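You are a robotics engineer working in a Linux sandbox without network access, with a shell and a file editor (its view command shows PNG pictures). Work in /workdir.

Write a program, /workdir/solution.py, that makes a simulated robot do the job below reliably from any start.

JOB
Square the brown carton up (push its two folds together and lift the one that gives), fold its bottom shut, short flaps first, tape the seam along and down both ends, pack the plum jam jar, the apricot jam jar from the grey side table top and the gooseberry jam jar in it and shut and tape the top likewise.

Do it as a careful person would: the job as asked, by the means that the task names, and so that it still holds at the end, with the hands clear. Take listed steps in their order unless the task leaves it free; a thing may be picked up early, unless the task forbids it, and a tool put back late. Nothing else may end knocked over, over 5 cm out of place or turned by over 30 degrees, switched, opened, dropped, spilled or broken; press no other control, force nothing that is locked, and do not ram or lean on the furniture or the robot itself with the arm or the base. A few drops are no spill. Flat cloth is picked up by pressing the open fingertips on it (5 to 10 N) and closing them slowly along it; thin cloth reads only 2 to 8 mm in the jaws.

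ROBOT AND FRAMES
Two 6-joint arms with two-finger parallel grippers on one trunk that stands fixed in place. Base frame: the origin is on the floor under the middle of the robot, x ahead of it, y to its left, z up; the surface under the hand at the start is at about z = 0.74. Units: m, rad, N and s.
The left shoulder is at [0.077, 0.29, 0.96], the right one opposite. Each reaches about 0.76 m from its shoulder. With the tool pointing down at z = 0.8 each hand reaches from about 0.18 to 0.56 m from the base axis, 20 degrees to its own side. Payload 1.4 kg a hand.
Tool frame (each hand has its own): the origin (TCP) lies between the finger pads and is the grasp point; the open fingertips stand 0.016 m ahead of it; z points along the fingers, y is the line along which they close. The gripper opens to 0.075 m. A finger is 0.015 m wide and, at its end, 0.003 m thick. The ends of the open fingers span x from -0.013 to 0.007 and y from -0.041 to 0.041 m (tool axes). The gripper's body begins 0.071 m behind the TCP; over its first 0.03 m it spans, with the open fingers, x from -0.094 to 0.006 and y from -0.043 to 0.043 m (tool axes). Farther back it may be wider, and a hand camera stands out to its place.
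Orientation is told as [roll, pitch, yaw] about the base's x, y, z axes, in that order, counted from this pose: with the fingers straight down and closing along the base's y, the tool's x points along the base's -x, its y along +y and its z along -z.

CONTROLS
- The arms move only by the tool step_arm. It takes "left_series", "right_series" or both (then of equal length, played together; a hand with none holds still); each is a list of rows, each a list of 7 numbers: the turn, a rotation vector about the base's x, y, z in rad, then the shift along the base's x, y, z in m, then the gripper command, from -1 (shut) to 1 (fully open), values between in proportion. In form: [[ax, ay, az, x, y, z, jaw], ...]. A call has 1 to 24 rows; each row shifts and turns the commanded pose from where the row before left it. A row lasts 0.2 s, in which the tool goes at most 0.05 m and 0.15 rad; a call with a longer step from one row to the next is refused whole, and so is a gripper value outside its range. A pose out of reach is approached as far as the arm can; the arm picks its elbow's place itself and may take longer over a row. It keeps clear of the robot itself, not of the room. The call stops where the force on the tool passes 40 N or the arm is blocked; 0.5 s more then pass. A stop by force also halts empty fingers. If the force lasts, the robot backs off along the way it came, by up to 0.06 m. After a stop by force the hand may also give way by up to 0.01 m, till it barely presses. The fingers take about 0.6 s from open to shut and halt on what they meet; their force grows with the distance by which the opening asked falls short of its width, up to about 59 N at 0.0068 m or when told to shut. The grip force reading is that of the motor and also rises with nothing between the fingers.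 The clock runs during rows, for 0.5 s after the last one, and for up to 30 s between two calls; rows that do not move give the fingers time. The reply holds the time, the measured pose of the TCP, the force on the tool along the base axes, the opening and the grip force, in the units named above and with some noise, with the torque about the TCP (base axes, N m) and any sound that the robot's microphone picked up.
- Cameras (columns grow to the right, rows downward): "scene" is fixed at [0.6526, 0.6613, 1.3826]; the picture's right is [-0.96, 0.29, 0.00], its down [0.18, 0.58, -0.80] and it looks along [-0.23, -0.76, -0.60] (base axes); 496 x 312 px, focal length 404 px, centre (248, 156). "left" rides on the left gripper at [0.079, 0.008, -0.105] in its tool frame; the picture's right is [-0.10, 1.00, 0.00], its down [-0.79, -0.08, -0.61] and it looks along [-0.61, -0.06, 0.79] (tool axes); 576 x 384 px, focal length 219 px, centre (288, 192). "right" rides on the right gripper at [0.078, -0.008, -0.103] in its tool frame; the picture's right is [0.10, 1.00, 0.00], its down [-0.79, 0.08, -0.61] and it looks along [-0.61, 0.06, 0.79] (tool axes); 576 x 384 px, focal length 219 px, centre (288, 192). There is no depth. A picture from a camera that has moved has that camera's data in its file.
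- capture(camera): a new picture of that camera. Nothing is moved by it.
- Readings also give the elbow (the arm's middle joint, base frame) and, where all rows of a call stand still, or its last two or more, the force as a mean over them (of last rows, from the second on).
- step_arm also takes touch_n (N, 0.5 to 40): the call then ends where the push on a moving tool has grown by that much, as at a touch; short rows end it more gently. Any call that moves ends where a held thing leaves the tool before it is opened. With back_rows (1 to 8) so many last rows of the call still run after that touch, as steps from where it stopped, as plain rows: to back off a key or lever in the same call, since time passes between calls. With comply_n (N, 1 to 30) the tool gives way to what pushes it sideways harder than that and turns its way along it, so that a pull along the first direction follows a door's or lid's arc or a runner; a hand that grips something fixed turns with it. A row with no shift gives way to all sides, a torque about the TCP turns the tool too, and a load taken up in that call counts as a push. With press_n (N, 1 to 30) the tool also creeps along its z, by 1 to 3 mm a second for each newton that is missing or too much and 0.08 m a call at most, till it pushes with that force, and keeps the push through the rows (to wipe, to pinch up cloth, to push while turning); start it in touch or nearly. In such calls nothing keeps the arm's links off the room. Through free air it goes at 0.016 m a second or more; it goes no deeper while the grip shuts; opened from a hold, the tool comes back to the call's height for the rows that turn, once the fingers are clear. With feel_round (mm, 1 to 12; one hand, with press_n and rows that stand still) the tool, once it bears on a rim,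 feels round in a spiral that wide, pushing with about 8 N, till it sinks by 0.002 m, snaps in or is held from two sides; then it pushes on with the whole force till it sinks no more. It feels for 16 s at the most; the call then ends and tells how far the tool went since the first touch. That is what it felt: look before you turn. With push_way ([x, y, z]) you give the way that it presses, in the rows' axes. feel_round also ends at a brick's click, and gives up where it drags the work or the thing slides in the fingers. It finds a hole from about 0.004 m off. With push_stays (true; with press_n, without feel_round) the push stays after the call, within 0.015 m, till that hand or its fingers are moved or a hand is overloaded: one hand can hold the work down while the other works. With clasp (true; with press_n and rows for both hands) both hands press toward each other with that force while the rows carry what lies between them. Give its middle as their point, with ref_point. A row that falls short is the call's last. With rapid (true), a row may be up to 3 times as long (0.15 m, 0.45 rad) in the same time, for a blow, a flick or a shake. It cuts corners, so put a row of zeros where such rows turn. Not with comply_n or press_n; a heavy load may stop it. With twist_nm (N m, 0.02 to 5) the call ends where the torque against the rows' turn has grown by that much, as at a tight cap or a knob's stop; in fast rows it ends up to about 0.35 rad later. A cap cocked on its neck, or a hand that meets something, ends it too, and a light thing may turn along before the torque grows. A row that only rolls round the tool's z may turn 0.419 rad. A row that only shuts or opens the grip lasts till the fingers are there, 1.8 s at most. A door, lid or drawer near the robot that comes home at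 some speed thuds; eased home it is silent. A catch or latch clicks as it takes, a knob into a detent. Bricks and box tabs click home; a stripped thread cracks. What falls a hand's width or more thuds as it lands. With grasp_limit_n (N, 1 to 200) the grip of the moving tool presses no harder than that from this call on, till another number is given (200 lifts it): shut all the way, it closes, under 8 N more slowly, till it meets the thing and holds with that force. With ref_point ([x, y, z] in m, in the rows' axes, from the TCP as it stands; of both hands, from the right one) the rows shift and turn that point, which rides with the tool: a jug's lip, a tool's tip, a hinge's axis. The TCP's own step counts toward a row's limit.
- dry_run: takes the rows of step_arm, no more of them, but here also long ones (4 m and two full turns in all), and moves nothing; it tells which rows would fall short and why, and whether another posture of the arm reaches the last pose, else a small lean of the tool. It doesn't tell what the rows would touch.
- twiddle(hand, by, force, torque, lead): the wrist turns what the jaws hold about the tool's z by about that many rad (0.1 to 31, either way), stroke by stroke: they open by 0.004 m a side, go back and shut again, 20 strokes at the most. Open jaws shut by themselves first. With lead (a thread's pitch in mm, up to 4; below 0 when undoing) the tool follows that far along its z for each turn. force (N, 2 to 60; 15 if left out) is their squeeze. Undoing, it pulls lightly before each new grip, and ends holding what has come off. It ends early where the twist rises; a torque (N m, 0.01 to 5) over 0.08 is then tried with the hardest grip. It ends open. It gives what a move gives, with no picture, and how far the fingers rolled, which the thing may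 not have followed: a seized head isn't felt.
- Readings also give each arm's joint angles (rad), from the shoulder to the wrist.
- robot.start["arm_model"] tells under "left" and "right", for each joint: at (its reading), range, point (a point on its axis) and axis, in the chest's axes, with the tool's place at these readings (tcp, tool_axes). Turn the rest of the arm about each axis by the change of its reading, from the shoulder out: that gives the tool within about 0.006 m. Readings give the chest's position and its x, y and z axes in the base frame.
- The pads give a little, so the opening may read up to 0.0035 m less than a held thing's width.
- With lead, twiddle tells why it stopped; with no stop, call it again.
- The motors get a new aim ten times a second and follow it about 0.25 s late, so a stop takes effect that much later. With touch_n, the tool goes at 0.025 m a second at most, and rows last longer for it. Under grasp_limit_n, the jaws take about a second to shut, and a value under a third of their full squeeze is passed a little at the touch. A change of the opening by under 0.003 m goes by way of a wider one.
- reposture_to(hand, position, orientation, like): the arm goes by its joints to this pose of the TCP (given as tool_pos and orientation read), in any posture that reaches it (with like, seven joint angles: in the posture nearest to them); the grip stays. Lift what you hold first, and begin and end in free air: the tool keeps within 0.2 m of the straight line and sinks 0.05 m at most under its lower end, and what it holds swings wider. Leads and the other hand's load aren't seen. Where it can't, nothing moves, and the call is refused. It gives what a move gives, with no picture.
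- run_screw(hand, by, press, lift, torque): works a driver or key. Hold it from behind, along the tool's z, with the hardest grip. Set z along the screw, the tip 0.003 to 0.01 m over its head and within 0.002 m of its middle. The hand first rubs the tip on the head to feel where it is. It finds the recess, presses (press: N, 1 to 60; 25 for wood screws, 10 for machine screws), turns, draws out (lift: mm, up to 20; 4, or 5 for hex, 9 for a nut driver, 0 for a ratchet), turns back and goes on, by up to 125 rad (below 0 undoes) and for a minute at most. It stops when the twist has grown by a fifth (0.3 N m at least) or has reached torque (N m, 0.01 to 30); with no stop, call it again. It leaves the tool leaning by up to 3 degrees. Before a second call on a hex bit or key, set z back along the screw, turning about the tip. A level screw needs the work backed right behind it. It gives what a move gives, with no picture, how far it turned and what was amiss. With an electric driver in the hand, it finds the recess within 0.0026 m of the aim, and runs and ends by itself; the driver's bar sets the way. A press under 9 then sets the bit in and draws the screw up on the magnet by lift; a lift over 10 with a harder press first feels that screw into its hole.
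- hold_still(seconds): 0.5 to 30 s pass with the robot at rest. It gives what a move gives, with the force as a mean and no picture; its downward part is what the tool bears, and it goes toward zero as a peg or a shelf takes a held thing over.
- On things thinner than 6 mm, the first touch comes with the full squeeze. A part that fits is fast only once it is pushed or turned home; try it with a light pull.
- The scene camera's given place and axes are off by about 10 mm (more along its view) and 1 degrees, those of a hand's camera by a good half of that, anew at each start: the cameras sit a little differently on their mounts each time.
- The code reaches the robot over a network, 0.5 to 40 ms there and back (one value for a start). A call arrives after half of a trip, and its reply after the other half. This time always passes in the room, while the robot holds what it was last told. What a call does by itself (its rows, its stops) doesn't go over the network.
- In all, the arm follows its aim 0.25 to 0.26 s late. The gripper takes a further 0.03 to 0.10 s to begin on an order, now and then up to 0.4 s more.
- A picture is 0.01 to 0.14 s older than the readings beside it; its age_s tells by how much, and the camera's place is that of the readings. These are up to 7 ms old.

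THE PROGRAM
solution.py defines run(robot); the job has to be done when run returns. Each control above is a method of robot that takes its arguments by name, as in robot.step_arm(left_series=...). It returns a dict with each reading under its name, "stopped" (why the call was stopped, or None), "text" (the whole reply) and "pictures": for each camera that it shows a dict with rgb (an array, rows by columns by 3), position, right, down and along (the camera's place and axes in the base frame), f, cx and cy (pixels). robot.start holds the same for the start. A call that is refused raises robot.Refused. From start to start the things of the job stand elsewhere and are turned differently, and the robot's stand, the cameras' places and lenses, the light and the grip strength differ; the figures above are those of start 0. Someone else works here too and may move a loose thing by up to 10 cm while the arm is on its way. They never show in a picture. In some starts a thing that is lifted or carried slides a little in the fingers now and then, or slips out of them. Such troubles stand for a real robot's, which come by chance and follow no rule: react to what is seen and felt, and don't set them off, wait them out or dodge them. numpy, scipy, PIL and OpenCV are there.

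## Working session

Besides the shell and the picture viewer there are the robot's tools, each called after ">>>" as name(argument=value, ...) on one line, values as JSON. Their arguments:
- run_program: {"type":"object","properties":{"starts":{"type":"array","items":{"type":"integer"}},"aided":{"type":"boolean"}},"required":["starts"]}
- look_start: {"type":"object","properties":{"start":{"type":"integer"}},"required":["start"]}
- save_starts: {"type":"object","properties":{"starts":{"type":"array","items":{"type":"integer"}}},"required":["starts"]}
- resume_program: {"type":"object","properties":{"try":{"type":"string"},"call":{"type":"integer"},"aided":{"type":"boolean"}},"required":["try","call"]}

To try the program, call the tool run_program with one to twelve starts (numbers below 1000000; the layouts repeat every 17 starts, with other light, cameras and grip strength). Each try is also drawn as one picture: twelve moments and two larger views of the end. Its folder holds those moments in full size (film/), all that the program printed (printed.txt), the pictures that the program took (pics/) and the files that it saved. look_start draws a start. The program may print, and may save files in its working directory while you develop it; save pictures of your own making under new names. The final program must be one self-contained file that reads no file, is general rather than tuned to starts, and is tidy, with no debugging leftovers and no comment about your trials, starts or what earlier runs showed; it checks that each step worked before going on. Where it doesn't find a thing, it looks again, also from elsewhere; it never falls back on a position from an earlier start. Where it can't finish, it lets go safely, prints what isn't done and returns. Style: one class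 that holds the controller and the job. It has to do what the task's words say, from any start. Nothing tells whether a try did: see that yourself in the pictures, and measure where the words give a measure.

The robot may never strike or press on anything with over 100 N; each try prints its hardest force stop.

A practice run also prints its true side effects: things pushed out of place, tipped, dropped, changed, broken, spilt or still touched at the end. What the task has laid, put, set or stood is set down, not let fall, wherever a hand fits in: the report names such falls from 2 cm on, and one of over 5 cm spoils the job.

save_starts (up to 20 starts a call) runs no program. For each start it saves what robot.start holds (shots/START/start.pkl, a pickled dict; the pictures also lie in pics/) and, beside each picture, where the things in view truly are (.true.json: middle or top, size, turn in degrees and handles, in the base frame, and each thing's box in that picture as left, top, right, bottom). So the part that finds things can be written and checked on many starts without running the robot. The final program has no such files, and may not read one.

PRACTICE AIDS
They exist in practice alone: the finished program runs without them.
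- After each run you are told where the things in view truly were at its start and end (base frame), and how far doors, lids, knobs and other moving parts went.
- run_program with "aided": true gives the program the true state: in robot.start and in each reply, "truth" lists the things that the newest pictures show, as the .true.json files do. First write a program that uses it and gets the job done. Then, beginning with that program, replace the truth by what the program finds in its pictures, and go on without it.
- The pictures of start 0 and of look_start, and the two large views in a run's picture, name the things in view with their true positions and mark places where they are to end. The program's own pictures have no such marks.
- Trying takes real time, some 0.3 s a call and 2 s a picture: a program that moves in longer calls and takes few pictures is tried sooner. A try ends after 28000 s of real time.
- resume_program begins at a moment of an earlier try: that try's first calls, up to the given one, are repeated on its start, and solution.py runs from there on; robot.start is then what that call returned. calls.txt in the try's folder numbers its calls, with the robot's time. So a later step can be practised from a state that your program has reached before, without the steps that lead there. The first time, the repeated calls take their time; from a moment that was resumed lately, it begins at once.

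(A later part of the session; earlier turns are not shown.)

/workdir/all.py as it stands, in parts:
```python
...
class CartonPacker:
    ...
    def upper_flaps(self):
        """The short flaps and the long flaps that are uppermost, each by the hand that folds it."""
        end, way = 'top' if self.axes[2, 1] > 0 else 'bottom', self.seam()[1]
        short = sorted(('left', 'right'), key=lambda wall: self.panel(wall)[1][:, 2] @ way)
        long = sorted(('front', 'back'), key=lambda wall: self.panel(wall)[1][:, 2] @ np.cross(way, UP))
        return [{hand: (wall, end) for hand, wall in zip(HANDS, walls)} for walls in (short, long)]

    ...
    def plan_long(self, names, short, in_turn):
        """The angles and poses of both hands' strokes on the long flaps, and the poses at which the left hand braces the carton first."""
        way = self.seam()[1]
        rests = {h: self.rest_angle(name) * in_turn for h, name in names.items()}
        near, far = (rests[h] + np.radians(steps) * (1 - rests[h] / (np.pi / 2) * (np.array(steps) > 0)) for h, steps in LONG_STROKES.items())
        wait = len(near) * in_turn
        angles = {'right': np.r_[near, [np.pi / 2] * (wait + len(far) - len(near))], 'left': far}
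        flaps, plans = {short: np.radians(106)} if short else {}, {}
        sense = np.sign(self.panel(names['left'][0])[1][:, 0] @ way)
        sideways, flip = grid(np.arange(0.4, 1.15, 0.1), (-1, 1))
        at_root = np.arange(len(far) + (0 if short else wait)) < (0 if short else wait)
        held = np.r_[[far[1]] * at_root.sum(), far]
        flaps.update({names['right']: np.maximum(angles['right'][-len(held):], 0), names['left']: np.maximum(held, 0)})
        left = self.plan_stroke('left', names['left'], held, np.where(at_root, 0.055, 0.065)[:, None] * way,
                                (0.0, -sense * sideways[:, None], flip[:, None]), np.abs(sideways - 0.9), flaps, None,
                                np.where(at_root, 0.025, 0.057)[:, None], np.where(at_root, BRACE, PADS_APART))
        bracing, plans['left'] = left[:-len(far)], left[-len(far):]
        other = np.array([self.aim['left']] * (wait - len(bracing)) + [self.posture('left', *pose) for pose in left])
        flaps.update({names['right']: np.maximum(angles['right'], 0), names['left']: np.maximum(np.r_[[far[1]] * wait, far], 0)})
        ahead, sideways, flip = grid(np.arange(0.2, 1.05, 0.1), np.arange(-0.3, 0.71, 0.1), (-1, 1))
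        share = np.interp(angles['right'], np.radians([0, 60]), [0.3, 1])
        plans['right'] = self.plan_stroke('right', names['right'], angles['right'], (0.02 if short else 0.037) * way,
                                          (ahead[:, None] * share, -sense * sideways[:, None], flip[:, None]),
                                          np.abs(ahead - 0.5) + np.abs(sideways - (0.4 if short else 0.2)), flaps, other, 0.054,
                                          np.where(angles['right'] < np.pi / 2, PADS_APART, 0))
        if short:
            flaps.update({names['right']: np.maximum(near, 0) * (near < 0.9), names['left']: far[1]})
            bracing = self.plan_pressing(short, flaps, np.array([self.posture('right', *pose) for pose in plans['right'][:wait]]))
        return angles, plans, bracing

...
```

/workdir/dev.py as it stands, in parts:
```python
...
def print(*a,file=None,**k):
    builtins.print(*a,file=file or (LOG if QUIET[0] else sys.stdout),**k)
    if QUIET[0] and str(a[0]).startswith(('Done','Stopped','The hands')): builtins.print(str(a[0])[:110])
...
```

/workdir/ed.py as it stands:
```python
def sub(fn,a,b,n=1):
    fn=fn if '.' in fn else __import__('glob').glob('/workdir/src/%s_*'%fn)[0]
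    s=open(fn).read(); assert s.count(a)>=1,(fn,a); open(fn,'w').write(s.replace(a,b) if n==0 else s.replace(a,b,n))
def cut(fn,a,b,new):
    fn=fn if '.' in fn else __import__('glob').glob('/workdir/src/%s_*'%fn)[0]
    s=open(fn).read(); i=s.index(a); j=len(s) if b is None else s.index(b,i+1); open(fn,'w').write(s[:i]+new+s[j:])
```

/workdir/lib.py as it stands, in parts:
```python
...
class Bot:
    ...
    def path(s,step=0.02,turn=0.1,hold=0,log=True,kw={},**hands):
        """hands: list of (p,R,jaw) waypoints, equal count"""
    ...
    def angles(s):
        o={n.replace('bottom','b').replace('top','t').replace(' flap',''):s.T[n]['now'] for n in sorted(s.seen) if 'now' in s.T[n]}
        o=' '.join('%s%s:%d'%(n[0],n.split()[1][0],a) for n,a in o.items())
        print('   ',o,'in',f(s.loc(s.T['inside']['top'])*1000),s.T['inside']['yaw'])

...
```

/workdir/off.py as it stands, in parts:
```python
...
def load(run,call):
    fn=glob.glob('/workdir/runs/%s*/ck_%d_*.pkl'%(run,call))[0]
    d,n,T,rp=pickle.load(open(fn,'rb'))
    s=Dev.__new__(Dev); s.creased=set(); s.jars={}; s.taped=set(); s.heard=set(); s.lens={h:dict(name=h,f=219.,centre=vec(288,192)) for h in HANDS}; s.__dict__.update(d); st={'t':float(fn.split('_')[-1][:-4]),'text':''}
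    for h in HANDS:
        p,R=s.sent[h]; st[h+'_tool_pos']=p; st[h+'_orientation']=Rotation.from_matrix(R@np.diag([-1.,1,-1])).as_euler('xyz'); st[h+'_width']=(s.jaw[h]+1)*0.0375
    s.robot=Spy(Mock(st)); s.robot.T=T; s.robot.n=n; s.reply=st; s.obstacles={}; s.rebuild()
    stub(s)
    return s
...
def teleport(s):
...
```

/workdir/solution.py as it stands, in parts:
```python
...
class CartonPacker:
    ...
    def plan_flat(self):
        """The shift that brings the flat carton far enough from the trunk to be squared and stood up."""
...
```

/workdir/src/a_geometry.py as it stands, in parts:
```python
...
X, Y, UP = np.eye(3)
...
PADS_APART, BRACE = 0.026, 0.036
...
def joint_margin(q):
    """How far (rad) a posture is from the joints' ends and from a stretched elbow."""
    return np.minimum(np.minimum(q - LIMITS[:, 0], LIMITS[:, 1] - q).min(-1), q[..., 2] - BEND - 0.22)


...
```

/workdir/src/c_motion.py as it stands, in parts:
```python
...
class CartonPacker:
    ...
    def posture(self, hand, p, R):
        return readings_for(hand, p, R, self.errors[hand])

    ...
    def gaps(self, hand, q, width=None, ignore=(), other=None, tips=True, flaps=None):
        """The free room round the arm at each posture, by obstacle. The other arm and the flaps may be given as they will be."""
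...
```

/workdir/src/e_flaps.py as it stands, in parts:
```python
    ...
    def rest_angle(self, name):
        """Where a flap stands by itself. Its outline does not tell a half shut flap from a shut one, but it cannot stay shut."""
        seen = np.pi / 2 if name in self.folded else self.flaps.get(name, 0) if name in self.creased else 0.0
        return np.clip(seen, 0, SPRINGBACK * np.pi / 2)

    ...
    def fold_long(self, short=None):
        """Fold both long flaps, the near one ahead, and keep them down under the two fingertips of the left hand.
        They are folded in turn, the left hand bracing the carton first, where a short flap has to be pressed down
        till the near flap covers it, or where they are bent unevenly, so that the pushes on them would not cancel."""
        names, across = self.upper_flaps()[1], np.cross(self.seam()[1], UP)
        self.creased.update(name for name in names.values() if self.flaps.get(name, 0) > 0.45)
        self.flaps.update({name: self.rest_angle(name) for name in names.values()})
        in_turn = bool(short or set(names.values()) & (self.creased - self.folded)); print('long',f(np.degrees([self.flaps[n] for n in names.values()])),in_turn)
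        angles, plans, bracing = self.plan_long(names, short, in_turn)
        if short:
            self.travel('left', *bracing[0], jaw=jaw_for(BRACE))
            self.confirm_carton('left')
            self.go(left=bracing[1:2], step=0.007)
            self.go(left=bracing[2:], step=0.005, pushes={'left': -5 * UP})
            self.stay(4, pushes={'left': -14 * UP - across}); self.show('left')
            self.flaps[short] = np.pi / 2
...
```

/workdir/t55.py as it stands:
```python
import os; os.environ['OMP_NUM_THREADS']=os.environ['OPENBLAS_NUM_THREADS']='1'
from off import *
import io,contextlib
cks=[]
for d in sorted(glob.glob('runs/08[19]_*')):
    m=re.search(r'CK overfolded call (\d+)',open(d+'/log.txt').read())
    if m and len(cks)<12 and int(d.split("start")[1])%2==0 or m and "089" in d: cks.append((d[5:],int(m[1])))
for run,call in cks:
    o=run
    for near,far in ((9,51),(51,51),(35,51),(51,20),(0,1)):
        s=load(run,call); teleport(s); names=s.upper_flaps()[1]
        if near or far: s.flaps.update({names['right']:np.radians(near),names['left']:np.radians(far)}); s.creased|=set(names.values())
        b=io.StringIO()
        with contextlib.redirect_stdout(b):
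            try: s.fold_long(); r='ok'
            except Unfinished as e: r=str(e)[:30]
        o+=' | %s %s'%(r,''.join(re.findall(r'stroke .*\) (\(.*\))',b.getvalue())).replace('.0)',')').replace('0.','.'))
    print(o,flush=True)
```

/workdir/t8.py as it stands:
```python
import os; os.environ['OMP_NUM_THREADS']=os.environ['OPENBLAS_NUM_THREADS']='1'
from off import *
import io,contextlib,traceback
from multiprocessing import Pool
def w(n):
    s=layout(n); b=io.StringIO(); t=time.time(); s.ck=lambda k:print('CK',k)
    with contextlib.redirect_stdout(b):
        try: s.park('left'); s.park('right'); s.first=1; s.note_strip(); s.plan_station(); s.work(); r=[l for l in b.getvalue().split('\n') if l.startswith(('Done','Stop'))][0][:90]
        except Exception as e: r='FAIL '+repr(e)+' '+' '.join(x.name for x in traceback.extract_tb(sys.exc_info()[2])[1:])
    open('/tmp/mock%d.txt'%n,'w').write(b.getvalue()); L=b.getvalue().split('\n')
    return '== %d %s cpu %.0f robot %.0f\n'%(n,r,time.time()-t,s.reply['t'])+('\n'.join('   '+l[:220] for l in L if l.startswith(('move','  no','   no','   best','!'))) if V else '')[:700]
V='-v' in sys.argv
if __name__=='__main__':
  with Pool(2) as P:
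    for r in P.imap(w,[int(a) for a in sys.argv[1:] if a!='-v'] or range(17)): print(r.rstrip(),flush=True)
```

```bash
cd /workdir && python - <<'E'
from ed import *
sub('e',"        self.flaps.update({name: self.rest_angle(name) for name in names.values()})\n","")
sub('/workdir/off.py',"s.creased=set();","s.creased=set(); s.folded=set();")
sub('/workdir/dev.py',"s.creased=set();","s.creased=set(); s.folded=set();")
E
time python t55.py; sed -n '/def fold_long/,/self.straddle({h: plans/p' src/e_flaps.py
```

```text
081_start22 | ok (.0,.4,-1)(.8,.2,1) | ok (.0,.4,-1)(.8,.2,1) | ok (.0,.4,-1)(.8,.2,1) | ok (.0,.9,-1)(.5,.2,1) | ok (.0,.9,-1)(.5,.2,1)
081_start24 | ok (.0,.4,-1)(.8,.2,1) | ok (.0,.4,-1)(.8,.2,1) | ok (.0,.4,-1)(.8,.2,1) | ok (.0,.9,-1)(.5,.2,1) | ok (.0,.9,-1)(.5,.2,1)
081_start26 | ok (.0,.5,-1)(.7,.2,1) | ok (.0,.5,-1)(.5,.4,1) | ok (.0,.5,-1)(.7,.2,1) | ok (.0,.9,-1)(.5,.2,1) | ok (.0,.9,-1)(.5,.1,1)
081_start28 | ok (.0,.4,-1)(.8,.2,1) | ok (.0,.4,-1)(.8,.2,1) | ok (.0,.4,-1)(.8,.2,1) | ok (.0,.9,-1)(.5,.2,1) | ok (.0,.9,-1)(.5,.2,1)
081_start30 | travel goal out of reach strad (.0,.5,-1)(.7,.2,1) | travel goal out of reach strad (.0,.5,-1)(.5,.4,1) | travel goal out of reach strad (.0,.5,-1)(.5,.4,1) | ok (.0,.9,-1)(.5,.2,1) | ok (.0,.9,-1)(.5,.1,1)
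081_start32 | ok (.0,.4,-1)(.8,.2,1) | ok (.0,.4,-1)(.8,.2,1) | ok (.0,.4,-1)(.8,.2,1) | ok (.0,.9,-1)(.5,.2,1) | ok (.0,.9,-1)(.5,.2,1)
081_start34 | ok (.0,.4,-1)(.8,.1,1) | ok (.0,.4,-1)(.8,.1,1) | ok (.0,.4,-1)(.8,.1,1) | ok (.0,.9,-1)(.5,.1,1) | ok (.0,.9,-1)(.5,.1,1)
089_start44 | ok (.0,1.1,-1)(.5,.1,1) | ok (.0,1.1,-1)(.5,.2,1) | ok (.0,1.1,-1)(.5,.2,1) | ok (.0,.9,-1)(.5,.2,1) | ok (.0,.9,-1)(.5,.0,1)
089_start64 | travel goal out of reach strad (.0,.5,-1)(.8,.2,1) | travel goal out of reach strad (.0,.5,-1)(.5,.5,1) | travel goal out of reach strad (.0,.5,-1)(.8,.2,1) | ok (.0,.9,-1)(.5,.2,1) | ok (.0,.9,-1)(.5,.2,1)
    def fold_long(self, short=None):
        """Fold both long flaps, the near one ahead, and keep them down under the two fingertips of the left hand.
        They are folded in turn, the left hand bracing the carton first, where a short flap has to be pressed down
        till the near flap covers it, or where they are bent unevenly, so that the pushes on them would not cancel."""
        names, across = self.upper_flaps()[1], np.cross(self.seam()[1], UP)
        self.creased.update(name for name in names.values() if self.flaps.get(name, 0) > 0.45)
        in_turn = bool(short or set(names.values()) & (self.creased - self.folded)); print('long',f(np.degrees([self.flaps[n] for n in names.values()])),in_turn)
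        angles, plans, bracing = self.plan_long(names, short, in_turn)
        if short:
            self.travel('left', *bracing[0], jaw=jaw_for(BRACE))
            self.confirm_carton('left')
            self.go(left=bracing[1:2], step=0.007)
            self.go(left=bracing[2:], step=0.005, pushes={'left': -5 * UP})
            self.stay(4, pushes={'left': -14 * UP - across}); self.show('left')
            self.flaps[short] = np.pi / 2
        elif in_turn:
            self.straddle({'left': plans['left']})
            self.go(left=bracing[:1], step=0.005, jaws={'left': jaw_for(BRACE)})
            self.settle('left', tries=2); self.show('left')
        moving, first = {h: names[h] for h in (('right',) if in_turn else HANDS)}, len(LONG_STROKES['right'])
        self.straddle({h: plans[h] for h in moving})
real	0m24.771s
user	0m22.490s
sys	0m2.272s
```

```bash
cd /workdir && grep -n "travel goal out of reach" -B3 -A2 off.py | cut -c1-260; grep -n "def joint_margin" -A4 src/a_geometry.py; grep -n "^LIMITS\|^LOW\|^RANGE" -A1 src/a_geometry.py; grep -A3 "^long (3,69)\|^long (8,50)" runs/090_start{64,21}/log.txt | cut -c1-140; cat > t64.py <<'E'
from off import *
for run,call in (('089_start64',302),('089_start44',None),('081_start22',None)):
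  call=call or int(re.search(r'CK overfolded call (\d+)',open('runs/%s/log.txt'%run).read())[1])
  for far in (20,30,40,51):
    s=load(run,call); teleport(s); names=s.upper_flaps()[1]
    s.flaps.update({names['right']:np.radians(9),names['left']:np.radians(far)}); s.creased|=set(names.values())
    a,p,b=s.plan_long(names,None,True); P,R=p['left'][0]
    q=s.posture('left',P+0.035*UP,R); print(run,far,np.round(q,2),'%.3f'%joint_margin(q), {k:int(v*1000) for k,v in s.gaps('left',s.posture('left',*b[0]),BRACE,tips=False).items() if v<0.05})
E
python t64.py
```

```text
45-def teleport(s):
46-    def travel(hand,p,R,jaw=None,ignore=()):
47-        q=s.posture(hand,p,R)
48:        if joint_margin(q)<0: raise Unfinished('travel goal out of reach '+sys._getframe(1).f_code.co_name)
49-        s.play({hand:[q]},None if jaw is None else {hand:jaw})
50-    s.travel=travel
150:def joint_margin(q):
151-    """How far (rad) a posture is from the joints' ends and from a stretched elbow."""
152-    return np.minimum(np.minimum(q - LIMITS[:, 0], LIMITS[:, 1] - q).min(-1), q[..., 2] - BEND - 0.22)
153-
154-
93:LIMITS = np.array([[-2.583, 3.019], [-1.536, 2.059], [0.035, 3.054],
94-                   [-1.536, 1.536], [0.035, 3.107], [-2.059, 2.059]])
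runs/090_start64/log.txt:long (3,69) True
runs/090_start64/log.txt-stroke left ('back', 'bottom') (0.0,0.9,-1.0)
runs/090_start64/log.txt-stroke right ('front', 'bottom') (0.5,0.2,1.0)
runs/090_start64/log.txt-     confirm the carton left 28008 0.05
--
runs/090_start21/log.txt:long (8,50) True
runs/090_start21/log.txt-stroke left ('back', 'bottom') (0.0,0.9,-1.0)
runs/090_start21/log.txt-stroke right ('front', 'bottom') (0.5,0.2,1.0)
runs/090_start21/log.txt-     confirm the carton left 27113 0.04
stroke left ('front', 'bottom') (0.0,0.9,-1.0)
stroke right ('back', 'bottom') (0.5,0.2,1.0)
089_start64 20 [ 0.77  0.42  1.42  0.35  1.48 -0.07] 0.963 {'carton': 8}
stroke left ('front', 'bottom') (0.0,0.9,-1.0)
stroke right ('back', 'bottom') (0.5,0.2,1.0)
089_start64 30 [ 0.79  0.42  1.44  0.34  1.49 -0.05] 0.979 {'carton': 7}
stroke left ('front', 'bottom') (0.0,0.8,-1.0)
stroke right ('back', 'bottom') (0.5,0.2,1.0)
089_start64 40 [ 0.82  0.5   1.27  0.52  1.52 -0.05] 0.814 {'carton': 3}
stroke left ('front', 'bottom') (0.0,0.5,-1.0)
stroke right ('back', 'bottom') (0.8,0.2,1.0)
089_start64 51 [ 0.85  1.03  0.23  1.34  1.55 -0.04] -0.233 {'carton': 1}
stroke left ('front', 'bottom') (0.0,0.9,-1.0)
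stroke right ('back', 'bottom') (0.5,0.1,1.0)
089_start44 20 [0.84 0.48 1.34 0.39 1.57 0.05] 0.877 {'carton': 8}
stroke left ('front', 'bottom') (0.0,0.9,-1.0)
stroke right ('back', 'bottom') (0.5,0.1,1.0)
089_start44 30 [0.86 0.48 1.35 0.38 1.59 0.06] 0.886 {'carton': 7}
stroke left ('front', 'bottom') (0.0,0.8,-1.0)
stroke right ('back', 'bottom') (0.5,0.1,1.0)
089_start44 40 [0.87 0.57 1.16 0.58 1.6  0.07] 0.698 {'carton': 3}
stroke left ('front', 'bottom') (0.0,1.1,-1.0)
stroke right ('back', 'bottom') (0.5,0.1,1.0)
089_start44 51 [ 0.89  0.38  1.69 -0.06  1.62  0.08] 1.227 {'carton': 0}
stroke left ('back', 'bottom') (0.0,0.9,-1.0)
stroke right ('front', 'bottom') (0.5,0.2,1.0)
081_start22 20 [ 0.75  0.23  1.67  0.3   1.48 -0.05] 1.211 {'carton': 8}
stroke left ('back', 'bottom') (0.0,0.9,-1.0)
stroke right ('front', 'bottom') (0.5,0.2,1.0)
081_start22 30 [ 0.78  0.23  1.68  0.29  1.5  -0.04] 1.222 {'carton': 7}
stroke left ('back', 'bottom') (0.0,0.8,-1.0)
stroke right ('front', 'bottom') (0.5,0.2,1.0)
081_start22 40 [ 0.8   0.3   1.54  0.46  1.52 -0.03] 1.079 {'carton': 3}
stroke left ('back', 'bottom') (0.0,0.4,-1.0)
stroke right ('front', 'bottom') (0.8,0.2,1.0)
081_start22 51 [ 0.83  0.78  0.64  1.27  1.54 -0.01] 0.178 {'carton': 2}
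```

```bash
cd /workdir && python - <<'E'
from ed import *
sub('e',"""        flaps.update({names['right']: np.maximum(angles['right'][-len(held):], 0), names['left']: np.maximum(held, 0)})
""","""        flaps.update({names['right']: np.maximum(angles['right'][-len(held):], 0),
                      names['left']: np.where(at_root, np.pi / 2, np.maximum(held, 0))})
""")
E
python t55.py; python build.py; python -m pyflakes solution.py 2>/dev/null | head; python - <<'E'
import sys; sys.path.insert(0,'/workdir')
from off import *
s=load('090_start23',318); teleport(s); print(s.plan_flat())
E
```

```text
081_start22 | ok (.0,.9,-1)(.5,.2,1) | ok (.0,.9,-1)(.5,.2,1) | ok (.0,.9,-1)(.5,.2,1) | ok (.0,.9,-1)(.5,.2,1) | ok (.0,.9,-1)(.5,.2,1)
081_start24 | ok (.0,.9,-1)(.5,.2,1) | ok (.0,.9,-1)(.5,.2,1) | ok (.0,.9,-1)(.5,.2,1) | ok (.0,.9,-1)(.5,.2,1) | ok (.0,.9,-1)(.5,.2,1)
081_start26 | ok (.0,.9,-1)(.5,.2,1) | ok (.0,.9,-1)(.5,.2,1) | ok (.0,.9,-1)(.5,.2,1) | ok (.0,.9,-1)(.5,.2,1) | ok (.0,.9,-1)(.5,.1,1)
081_start28 | ok (.0,.9,-1)(.5,.2,1) | ok (.0,.9,-1)(.5,.2,1) | ok (.0,.9,-1)(.5,.2,1) | ok (.0,.9,-1)(.5,.2,1) | ok (.0,.9,-1)(.5,.2,1)
081_start30 | ok (.0,.9,-1)(.5,.2,1) | ok (.0,.9,-1)(.5,.2,1) | ok (.0,.9,-1)(.5,.2,1) | ok (.0,.9,-1)(.5,.2,1) | ok (.0,.9,-1)(.5,.1,1)
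081_start32 | ok (.0,.9,-1)(.5,.2,1) | ok (.0,.9,-1)(.5,.2,1) | ok (.0,.9,-1)(.5,.2,1) | ok (.0,.9,-1)(.5,.2,1) | ok (.0,.9,-1)(.5,.2,1)
081_start34 | ok (.0,.9,-1)(.5,.1,1) | ok (.0,.9,-1)(.5,.1,1) | ok (.0,.9,-1)(.5,.1,1) | ok (.0,.9,-1)(.5,.1,1) | ok (.0,.9,-1)(.5,.1,1)
089_start44 | ok (.0,.9,-1)(.5,.1,1) | ok (.0,.9,-1)(.5,.2,1) | ok (.0,.9,-1)(.5,.2,1) | ok (.0,.9,-1)(.5,.2,1) | ok (.0,.9,-1)(.5,.0,1)
089_start64 | ok (.0,.9,-1)(.5,.2,1) | ok (.0,.9,-1)(.5,.2,1) | ok (.0,.9,-1)(.5,.2,1) | ok (.0,.9,-1)(.5,.2,1) | ok (.0,.9,-1)(.5,.2,1)
2232 lines; longest 159
[-0.04 -0.03 -0.  ]
```

```bash
cd /workdir && python t8.py 13 6 && python build.py && cp solution.py bak/solution_091.py && rm -rf bak/src_091 && cp -r src bak/src_091 && python -c "import ast,runpy; runpy.run_path('solution.py'); print('loads')" && grep -n "print(" solution.py
```

```text
== 13 Stopped: ('front', 'bottom'). Not done: shutting and taping the bottom, turning the carton cpu 14 robot 362
== 6 Stopped: ('front', 'bottom'). Not done: shutting and taping the bottom, turning the carton cpu 10 robot 389
2232 lines; longest 159
loads
2156:                print(f'Trying again: {trouble}.')
2220:            print(f'Done: the carton holds {len(self.packed)} jars and is taped at both ends.')
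2222:            print(f'Stopped: {trouble}. Not done: {", ".join(step[0] for step in steps)}.')
2227:                print(f'The hands may not be clear: {trouble}.')
```

```bash
cd /workdir && python - <<'E'
from ed import *
sub('e',"f(np.degrees([self.flaps[n] for n in names.values()]))","f(np.degrees([self.flaps.get(n,0) for n in names.values()]))")
E
python t8.py 13 6 && python build.py && cmp solution.py bak/solution_091.py && rm -rf bak/src_091 && cp -r src bak/src_091
```

```text
== 13 Done: the carton holds 3 jars and is taped at both ends. cpu 29 robot 958
== 6 Done: the carton holds 3 jars and is taped at both ends. cpu 34 robot 1021
2232 lines; longest 159
```

>>> run_program(starts=[81,78,74,55,58,59,62,65,67,68,69,80], aided=false)

```text
start 81: the program ran to its end; ended at 1366 s after 768 calls; force stops 0; side effects: none; picture: runs/091_start81/film.png
truly, at the start (base frame, m): plum jam jar middle [0.52, -0.158, 0.771], turned 118.0 degrees; brown carton inside top [0.393, -0.25, 0.813], turned -153.0 degrees; apricot jam jar middle [0.651, -0.068, 0.771], turned 84.0 degrees; gooseberry jam jar middle [0.761, -0.177, 0.771], turned 13.0 degrees; brown carton back wall middle [0.286, -0.35, 0.751], turned to 178.0 degrees (shut 90.0, open 0.0); brown carton back bottom flap middle [0.249, -0.275, 0.751], turned to 0.0 degrees (shut 90.0, open 0.0); brown carton front bottom flap middle [0.374, -0.212, 0.742], turned to 0.0 degrees (shut 90.0, open 0.0); brown carton right bottom flap middle [0.224, -0.292, 0.744], turned to -0.0 degrees (shut 90.0, open 0.0); brown carton left wall middle [0.439, -0.274, 0.748], turned to 2.0 degrees (shut 90.0, open 0.0); brown carton left bottom flap middle [0.403, -0.202, 0.748], turned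 to 0.0 degrees (shut 90.0, open 0.0); brown carton back top flap middle [0.324, -0.425, 0.751], turned to 0.0 degrees (shut 90.0, open 0.0); brown carton front top flap middle [0.449, -0.362, 0.742], turned to 0.0 degrees (shut 90.0, open 0.0); brown carton left top flap middle [0.474, -0.345, 0.748], turned to 0.0 degrees (shut 90.0, open 0.0); red tape gun middle [0.221, -0.568, 0.769], turned -31.0 degrees; carton leaflet middle [0.597, -0.568, 0.873], turned -135.0 degrees
truly, at the end (base frame, m): brown carton middle [0.515, -0.134, 0.79], turned -52.0 degrees; brown carton back wall middle [0.405, -0.227, 0.79], turned to 92.8 degrees (shut 90.0, open 0.0); brown carton back top flap middle [0.433, -0.205, 0.838], turned to 90.1 degrees (shut 90.0, open 0.0); red tape gun middle [0.217, -0.647, 0.769], turned -4.0 degrees; brown carton right top flap middle [0.499, -0.234, 0.832], turned to 92.7 degrees (shut 90.0, open 0.0); brown carton right wall middle [0.522, -0.261, 0.79], turned to 87.2 degrees (shut 90.0, open 0.0); brown carton left top flap middle [0.421, -0.127, 0.834], turned to 90.0 degrees (shut 90.0, open 0.0); brown carton front top flap middle [0.487, -0.156, 0.838], turned to 90.3 degrees (shut 90.0, open 0.0); carton leaflet middle [0.597, -0.568, 0.873], turned -135.0 degrees; brown carton left wall middle [0.398, -0.1, 0.79], turned to 87.2 degrees (shut 90.0, open 0.0)
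truly, parts that move: brown carton back wall turns from 90 (shut) to 0 (open) degrees: 178 at the start, 45.5 to 178 on the way, 92.8 at the end; brown carton back bottom flap turns from 90 (shut) to 0 (open) degrees: 0 at the start, -1.4 to 90.5 on the way, 90 at the end; brown carton front bottom flap turns from 90 (shut) to 0 (open) degrees: 0 at the start, -0.1 to 90.4 on the way, 90 at the end; brown carton right bottom flap turns from 90 (shut) to 0 (open) degrees: -0 at the start, -0 to 155.3 on the way, 91.4 at the end; brown carton left wall turns from 90 (shut) to 0 (open) degrees: 2 at the start, 2 to 134.5 on the way, 87.2 at the end; brown carton left bottom flap turns from 90 (shut) to 0 (open) degrees: 0 at the start, 0 to 154.1 on the way, 89.7 at the end; brown carton back top flap turns from 90 (shut) to 0 (open) degrees: 0 at the start, -1.4 to 90.4 on the way, 90.1 at the end; brown carton front top flap turns from 90 (shut) to 0 (open) degrees: 0 at the start, -2.1 to 90.3 on the way, 90.3 at the end
Done: the carton holds 3 jars and is taped at both ends.

start 78: the program ran to its end; ended at 1272 s after 735 calls; force stops 0; side effects: none; picture: runs/091_start78/film.png
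truly, at the start (base frame, m): brown carton middle [0.428, -0.301, 0.742], turned -135.0 degrees; plum jam jar middle [0.648, -0.273, 0.771], turned 22.0 degrees; brown carton inside top [0.398, -0.271, 0.813], turned -135.0 degrees; apricot jam jar middle [0.618, -0.1, 0.771], turned 148.0 degrees; gooseberry jam jar middle [0.745, -0.19, 0.771], turned -95.0 degrees; brown carton back bottom flap middle [0.27, -0.34, 0.751], turned to 0.0 degrees (shut 90.0, open 0.0); brown carton back wall middle [0.329, -0.399, 0.751], turned to 178.0 degrees (shut 90.0, open 0.0); brown carton right bottom flap middle [0.251, -0.364, 0.744], turned to -0.0 degrees (shut 90.0, open 0.0); brown carton back top flap middle [0.388, -0.459, 0.751], turned to 0.0 degrees (shut 90.0, open 0.0); brown carton front bottom flap middle [0.369, -0.241, 0.742], turned to 0.0 degrees (shut 90.0, open 0.0); brown carton left bottom flap middle [0.393, -0.223, 0.748], turned to 0.0 degrees (shut 90.0, open 0.0); brown carton left wall middle [0.449, -0.279, 0.748], turned to 2.0 degrees (shut 90.0, open 0.0); brown carton front top flap middle [0.487, -0.36, 0.742], turned to 0.0 degrees (shut 90.0, open 0.0); brown carton left top flap middle [0.506, -0.336, 0.748], turned to 0.0 degrees (shut 90.0, open 0.0); red tape gun middle [0.237, -0.617, 0.769], turned -39.0 degrees; carton leaflet middle [0.597, -0.568, 0.873], turned -135.0 degrees
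truly, at the end (base frame, m): brown carton middle [0.507, -0.15, 0.79], turned -52.0 degrees; brown carton back wall middle [0.398, -0.244, 0.79], turned to 92.7 degrees (shut 90.0, open 0.0); brown carton back top flap middle [0.426, -0.222, 0.838], turned to 90.2 degrees (shut 90.0, open 0.0); red tape gun middle [0.212, -0.638, 0.769], turned 5.0 degrees; brown carton left top flap middle [0.413, -0.144, 0.834], turned to 90.0 degrees (shut 90.0, open 0.0); brown carton front top flap middle [0.479, -0.172, 0.838], turned to 90.3 degrees (shut 90.0, open 0.0); brown carton left wall middle [0.389, -0.117, 0.79], turned to 87.3 degrees (shut 90.0, open 0.0); carton leaflet middle [0.597, -0.568, 0.873], turned -135.0 degrees
truly, parts that move: brown carton back bottom flap turns from 90 (shut) to 0 (open) degrees: 0 at the start, -5.6 to 90.5 on the way, 90 at the end; brown carton back wall turns from 90 (shut) to 0 (open) degrees: 178 at the start, 45.6 to 178 on the way, 92.7 at the end; brown carton right bottom flap turns from 90 (shut) to 0 (open) degrees: -0 at the start, -0 to 154.1 on the way, 90.7 at the end; brown carton back top flap turns from 90 (shut) to 0 (open) degrees: 0 at the start, -0.9 to 90.4 on the way, 90.2 at the end; brown carton front bottom flap turns from 90 (shut) to 0 (open) degrees: 0 at the start, -0.2 to 90.4 on the way, 90 at the end; brown carton left bottom flap turns from 90 (shut) to 0 (open) degrees: 0 at the start, 0 to 154.5 on the way, 89.7 at the end; brown carton left wall turns from 90 (shut) to 0 (open) degrees: 2 at the start, 2 to 134.4 on the way, 87.3 at the end; brown carton front top flap turns from 90 (shut) to 0 (open) degrees: 0 at the start, -2.1 to 90.3 on the way, 90.3 at the end
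Done: the carton holds 3 jars and is taped at both ends.

start 74: the program ran to its end; ended at 1425 s after 797 calls; force stops 0; side effects: none; picture: runs/091_start74/film.png
truly, at the start (base frame, m): brown carton middle [0.257, -0.168, 0.742], turned -133.0 degrees; plum jam jar middle [0.366, -0.002, 0.771], turned -140.0 degrees; brown carton inside top [0.226, -0.139, 0.813], turned -133.0 degrees; apricot jam jar middle [0.605, -0.09, 0.771], turned -138.0 degrees; gooseberry jam jar middle [0.486, -0.129, 0.771], turned 179.0 degrees; brown carton left top flap middle [0.336, -0.2, 0.748], turned to 0.0 degrees (shut 90.0, open 0.0); brown carton front top flap middle [0.319, -0.225, 0.742], turned to 0.0 degrees (shut 90.0, open 0.0); carton leaflet middle [0.445, -0.421, 0.873], turned -133.0 degrees; brown carton left wall middle [0.278, -0.146, 0.748], turned to 2.0 degrees (shut 90.0, open 0.0); brown carton left bottom flap middle [0.219, -0.091, 0.748], turned to 0.0 degrees (shut 90.0, open 0.0); brown carton back top flap middle [0.223, -0.327, 0.751], turned to 0.0 degrees (shut 90.0, open 0.0); brown carton front bottom flap middle [0.196, -0.111, 0.742], turned to 0.0 degrees (shut 90.0, open 0.0); brown carton back wall middle [0.162, -0.27, 0.751], turned to 178.0 degrees (shut 90.0, open 0.0); brown carton back bottom flap middle [0.101, -0.213, 0.751], turned to 0.0 degrees (shut 90.0, open 0.0); red tape gun middle [0.116, -0.524, 0.769], turned -40.0 degrees
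truly, at the end (base frame, m): brown carton middle [0.43, -0.001, 0.79], turned -50.0 degrees; carton leaflet middle [0.445, -0.421, 0.873], turned -133.0 degrees; red tape gun middle [0.113, -0.544, 0.769], turned -11.0 degrees; light switch rocker middle [0.519, -0.589, 1.193], turned to 7.0 degrees (shut -7.0, open 7.0); brown carton back wall middle [0.325, -0.099, 0.79], turned to 92.8 degrees (shut 90.0, open 0.0); brown carton back top flap middle [0.352, -0.076, 0.838], turned to 90.2 degrees (shut 90.0, open 0.0); brown carton right top flap middle [0.419, -0.101, 0.834], turned to 90.7 degrees (shut 90.0, open 0.0); brown carton right wall middle [0.443, -0.127, 0.79], turned to 87.2 degrees (shut 90.0, open 0.0); brown carton left wall middle [0.311, 0.028, 0.79], turned to 87.2 degrees (shut 90.0, open 0.0); brown carton left top flap middle [0.335, 0.002, 0.834], turned to 89.9 degrees (shut 90.0, open 0.0)
truly, parts that move: brown carton left top flap turns from 90 (shut) to 0 (open) degrees: 0 at the start, -1.2 to 101.7 on the way, 89.9 at the end; brown carton front top flap turns from 90 (shut) to 0 (open) degrees: 0 at the start, -2 to 90.3 on the way, 90.2 at the end; brown carton left wall turns from 90 (shut) to 0 (open) degrees: 2 at the start, 2 to 133.8 on the way, 87.2 at the end; brown carton left bottom flap turns from 90 (shut) to 0 (open) degrees: 0 at the start, 0 to 152.3 on the way, 89.7 at the end; brown carton back top flap turns from 90 (shut) to 0 (open) degrees: 0 at the start, -1.5 to 90.4 on the way, 90.2 at the end; brown carton front bottom flap turns from 90 (shut) to 0 (open) degrees: 0 at the start, -0.1 to 90.4 on the way, 90 at the end; brown carton back wall turns from 90 (shut) to 0 (open) degrees: 178 at the start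, 46.2 to 178 on the way, 92.8 at the end; brown carton back bottom flap turns from 90 (shut) to 0 (open) degrees: 0 at the start, -9.6 to 90.5 on the way, 90 at the end
Done: the carton holds 3 jars and is taped at both ends.

start 55: the program ran to its end; ended at 1321 s after 733 calls; force stops 0; side effects: none; picture: runs/091_start55/film.png
truly, at the start (base frame, m): brown carton middle [0.37, -0.051, 0.742], turned -132.0 degrees; plum jam jar middle [0.696, 0.103, 0.771], turned -53.0 degrees; brown carton inside top [0.339, -0.023, 0.813], turned -132.0 degrees; apricot jam jar middle [0.555, -0.027, 0.771], turned -89.0 degrees; gooseberry jam jar middle [0.508, 0.048, 0.771], turned -93.0 degrees; brown carton left bottom flap middle [0.331, 0.025, 0.748], turned to 0.0 degrees (shut 90.0, open 0.0); brown carton front bottom flap middle [0.308, 0.005, 0.742], turned to 0.0 degrees (shut 90.0, open 0.0); brown carton back wall middle [0.276, -0.155, 0.751], turned to 178.0 degrees (shut 90.0, open 0.0); brown carton back top flap middle [0.338, -0.211, 0.751], turned to 0.0 degrees (shut 90.0, open 0.0); brown carton back bottom flap middle [0.214, -0.099, 0.751], turned to 0.0 degrees (shut 90.0, open 0.0); brown carton left wall middle [0.39, -0.029, 0.748], turned to 2.0 degrees (shut 90.0, open 0.0); brown carton front top flap middle [0.432, -0.107, 0.742], turned to 0.0 degrees (shut 90.0, open 0.0); brown carton left top flap middle [0.449, -0.083, 0.748], turned to 0.0 degrees (shut 90.0, open 0.0); carton leaflet middle [0.54, -0.363, 0.873], turned -136.0 degrees; red tape gun middle [0.198, -0.444, 0.769], turned -40.0 degrees
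truly, at the end (base frame, m): brown carton middle [0.364, -0.111, 0.79], turned 134.0 degrees; red tape gun middle [0.199, -0.513, 0.769], turned 2.0 degrees; carton leaflet middle [0.54, -0.363, 0.873], turned -136.0 degrees; brown carton front top flap middle [0.39, -0.086, 0.838], turned to 90.3 degrees (shut 90.0, open 0.0); brown carton left top flap middle [0.458, -0.107, 0.833], turned to 91.2 degrees (shut 90.0, open 0.0); brown carton left wall middle [0.484, -0.132, 0.79], turned to 87.2 degrees (shut 90.0, open 0.0); brown carton front bottom flap middle [0.39, -0.086, 0.742], turned to 90.0 degrees (shut 90.0, open 0.0); brown carton back top flap middle [0.437, -0.031, 0.838], turned to 90.3 degrees (shut 90.0, open 0.0); brown carton right top flap middle [0.368, -0.01, 0.834], turned to 89.9 degrees (shut 90.0, open 0.0)
truly, parts that move: brown carton left bottom flap turns from 90 (shut) to 0 (open) degrees: 0 at the start, 0 to 152.5 on the way, 89.8 at the end; brown carton front bottom flap turns from 90 (shut) to 0 (open) degrees: 0 at the start, -1.8 to 90.4 on the way, 90 at the end; brown carton back wall turns from 90 (shut) to 0 (open) degrees: 178 at the start, 46.1 to 178 on the way, 92.8 at the end; brown carton back top flap turns from 90 (shut) to 0 (open) degrees: 0 at the start, -1.7 to 90.3 on the way, 90.3 at the end; brown carton back bottom flap turns from 90 (shut) to 0 (open) degrees: 0 at the start, -4.9 to 90.4 on the way, 90 at the end; brown carton left wall turns from 90 (shut) to 0 (open) degrees: 2 at the start, 2 to 133.9 on the way, 87.2 at the end; brown carton front top flap turns from 90 (shut) to 0 (open) degrees: 0 at the start, -1.6 to 90.4 on the way, 90.3 at the end; brown carton left top flap turns from 90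 (shut) to 0 (open) degrees: 0 at the start, 0 to 150.5 on the way, 91.2 at the end
Done: the carton holds 3 jars and is taped at both ends.

start 58: the program ran to its end; ended at 1277 s after 704 calls; force stops 0; side effects: none; picture: runs/091_start58/film.png
truly, at the start (base frame, m): plum jam jar middle [0.462, -0.049, 0.771], turned 95.0 degrees; brown carton inside top [0.327, -0.129, 0.813], turned -135.0 degrees; apricot jam jar middle [0.545, 0.088, 0.771], turned -56.0 degrees; gooseberry jam jar middle [0.664, -0.063, 0.771], turned 29.0 degrees; brown carton back wall middle [0.258, -0.258, 0.751], turned to 178.0 degrees (shut 90.0, open 0.0); brown carton left bottom flap middle [0.322, -0.081, 0.748], turned to 0.0 degrees (shut 90.0, open 0.0); brown carton back top flap middle [0.317, -0.317, 0.751], turned to 0.0 degrees (shut 90.0, open 0.0); brown carton left wall middle [0.378, -0.138, 0.748], turned to 2.0 degrees (shut 90.0, open 0.0); brown carton front bottom flap middle [0.298, -0.1, 0.742], turned to 0.0 degrees (shut 90.0, open 0.0); brown carton front top flap middle [0.416, -0.218, 0.742], turned to 0.0 degrees (shut 90.0, open 0.0); brown carton left top flap middle [0.435, -0.194, 0.748], turned to 0.0 degrees (shut 90.0, open 0.0); brown carton back bottom flap middle [0.199, -0.199, 0.751], turned to 0.0 degrees (shut 90.0, open 0.0); carton leaflet middle [0.526, -0.427, 0.873], turned -135.0 degrees; red tape gun middle [0.166, -0.475, 0.769], turned -39.0 degrees
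truly, at the end (base frame, m): brown carton middle [0.369, -0.152, 0.79], turned 131.0 degrees; red tape gun middle [0.161, -0.519, 0.769], turned -4.0 degrees; carton leaflet middle [0.526, -0.427, 0.873], turned -135.0 degrees; brown carton front top flap middle [0.396, -0.129, 0.838], turned to 90.3 degrees (shut 90.0, open 0.0); brown carton left top flap middle [0.463, -0.154, 0.833], turned to 91.3 degrees (shut 90.0, open 0.0); light switch rocker middle [0.554, -0.554, 1.193], turned to 7.0 degrees (shut -7.0, open 7.0); brown carton left wall middle [0.488, -0.18, 0.79], turned to 87.3 degrees (shut 90.0, open 0.0); brown carton right top flap middle [0.379, -0.052, 0.834], turned to 89.9 degrees (shut 90.0, open 0.0); brown carton back top flap middle [0.446, -0.077, 0.838], turned to 90.3 degrees (shut 90.0, open 0.0)
truly, parts that move: brown carton back wall turns from 90 (shut) to 0 (open) degrees: 178 at the start, 45.1 to 178 on the way, 92.7 at the end; brown carton left bottom flap turns from 90 (shut) to 0 (open) degrees: 0 at the start, 0 to 153.2 on the way, 90.2 at the end; brown carton back top flap turns from 90 (shut) to 0 (open) degrees: 0 at the start, -2.6 to 90.3 on the way, 90.3 at the end; brown carton left wall turns from 90 (shut) to 0 (open) degrees: 2 at the start, 2 to 134.9 on the way, 87.3 at the end; brown carton front bottom flap turns from 90 (shut) to 0 (open) degrees: 0 at the start, -0.1 to 90.4 on the way, 90 at the end; brown carton front top flap turns from 90 (shut) to 0 (open) degrees: 0 at the start, -1.5 to 90.4 on the way, 90.3 at the end; brown carton left top flap turns from 90 (shut) to 0 (open) degrees: 0 at the start, -0.6 to 152.2 on the way, 91.3 at the end; brown carton back bottom flap turns from 90 (shut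) to 0 (open) degrees: 0 at the start, -10 to 90.4 on the way, 90 at the end
Done: the carton holds 3 jars and is taped at both ends.

start 59: the program ran to its end; ended at 1344 s after 759 calls; force stops 0; side effects: none; picture: runs/091_start59/film.png
truly, at the start (base frame, m): brown carton middle [0.428, -0.23, 0.742], turned -135.0 degrees; plum jam jar middle [0.544, -0.103, 0.771], turned -46.0 degrees; brown carton inside top [0.398, -0.2, 0.813], turned -135.0 degrees; apricot jam jar middle [0.622, -0.168, 0.771], turned 146.0 degrees; gooseberry jam jar middle [0.511, 0.038, 0.771], turned -129.0 degrees; brown carton back bottom flap middle [0.27, -0.269, 0.751], turned to 0.0 degrees (shut 90.0, open 0.0); brown carton back wall middle [0.329, -0.329, 0.751], turned to 178.0 degrees (shut 90.0, open 0.0); brown carton right bottom flap middle [0.251, -0.294, 0.744], turned to -0.0 degrees (shut 90.0, open 0.0); brown carton front bottom flap middle [0.369, -0.171, 0.742], turned to 0.0 degrees (shut 90.0, open 0.0); brown carton back top flap middle [0.388, -0.388, 0.751], turned to 0.0 degrees (shut 90.0, open 0.0); brown carton left bottom flap middle [0.393, -0.152, 0.748], turned to 0.0 degrees (shut 90.0, open 0.0); brown carton left wall middle [0.449, -0.209, 0.748], turned to 2.0 degrees (shut 90.0, open 0.0); brown carton front top flap middle [0.487, -0.289, 0.742], turned to 0.0 degrees (shut 90.0, open 0.0); brown carton left top flap middle [0.506, -0.265, 0.748], turned to 0.0 degrees (shut 90.0, open 0.0); red tape gun middle [0.237, -0.546, 0.769], turned -39.0 degrees; carton leaflet middle [0.597, -0.498, 0.873], turned -135.0 degrees
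truly, at the end (base frame, m): brown carton middle [0.394, -0.169, 0.79], turned 133.0 degrees; red tape gun middle [0.205, -0.582, 0.769], turned 3.0 degrees; brown carton front top flap middle [0.42, -0.145, 0.838], turned to 90.2 degrees (shut 90.0, open 0.0); carton leaflet middle [0.597, -0.498, 0.873], turned -135.0 degrees; brown carton left top flap middle [0.488, -0.168, 0.834], turned to 90.4 degrees (shut 90.0, open 0.0); brown carton left wall middle [0.513, -0.193, 0.79], turned to 87.2 degrees (shut 90.0, open 0.0); brown carton right top flap middle [0.401, -0.068, 0.834], turned to 89.9 degrees (shut 90.0, open 0.0); brown carton back top flap middle [0.469, -0.091, 0.838], turned to 90.2 degrees (shut 90.0, open 0.0); brown carton right wall middle [0.376, -0.043, 0.79], turned to 87.2 degrees (shut 90.0, open 0.0)
truly, parts that move: brown carton back bottom flap turns from 90 (shut) to 0 (open) degrees: 0 at the start, -1.6 to 90.4 on the way, 90 at the end; brown carton back wall turns from 90 (shut) to 0 (open) degrees: 178 at the start, 46.2 to 178 on the way, 92.8 at the end; brown carton right bottom flap turns from 90 (shut) to 0 (open) degrees: -0 at the start, -0 to 152.5 on the way, 89.7 at the end; brown carton front bottom flap turns from 90 (shut) to 0 (open) degrees: 0 at the start, -1.7 to 90.5 on the way, 90 at the end; brown carton back top flap turns from 90 (shut) to 0 (open) degrees: 0 at the start, -1.1 to 90.3 on the way, 90.2 at the end; brown carton left bottom flap turns from 90 (shut) to 0 (open) degrees: 0 at the start, 0 to 153.4 on the way, 90.3 at the end; brown carton left wall turns from 90 (shut) to 0 (open) degrees: 2 at the start, 2 to 133.8 on the way, 87.2 at the end; brown carton front top flap turns from 90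 (shut) to 0 (open) degrees: 0 at the start, -1.4 to 90.4 on the way, 90.2 at the end
Done: the carton holds 3 jars and is taped at both ends.

start 62: the program ran to its end; ended at 1319 s after 741 calls; force stops 0; side effects: none; picture: runs/091_start62/film.png
truly, at the start (base frame, m): plum jam jar middle [0.58, 0.004, 0.771], turned -61.0 degrees; brown carton inside top [0.428, -0.1, 0.813], turned -158.0 degrees; apricot jam jar middle [0.694, 0.145, 0.771], turned -174.0 degrees; gooseberry jam jar middle [0.541, 0.09, 0.771], turned -60.0 degrees; brown carton back bottom flap middle [0.282, -0.114, 0.751], turned to 0.0 degrees (shut 90.0, open 0.0); brown carton back wall middle [0.313, -0.191, 0.751], turned to 178.0 degrees (shut 90.0, open 0.0); brown carton right bottom flap middle [0.256, -0.128, 0.744], turned to -0.0 degrees (shut 90.0, open 0.0); brown carton front bottom flap middle [0.412, -0.061, 0.742], turned to 0.0 degrees (shut 90.0, open 0.0); brown carton back top flap middle [0.345, -0.269, 0.751], turned to 0.0 degrees (shut 90.0, open 0.0); brown carton left bottom flap middle [0.441, -0.054, 0.748], turned to 0.0 degrees (shut 90.0, open 0.0); brown carton left wall middle [0.471, -0.128, 0.748], turned to 2.0 degrees (shut 90.0, open 0.0); brown carton front top flap middle [0.474, -0.217, 0.742], turned to 0.0 degrees (shut 90.0, open 0.0); brown carton left top flap middle [0.501, -0.202, 0.748], turned to 0.0 degrees (shut 90.0, open 0.0); red tape gun middle [0.257, -0.435, 0.769], turned -45.0 degrees; carton leaflet middle [0.67, -0.292, 0.873], turned -131.0 degrees
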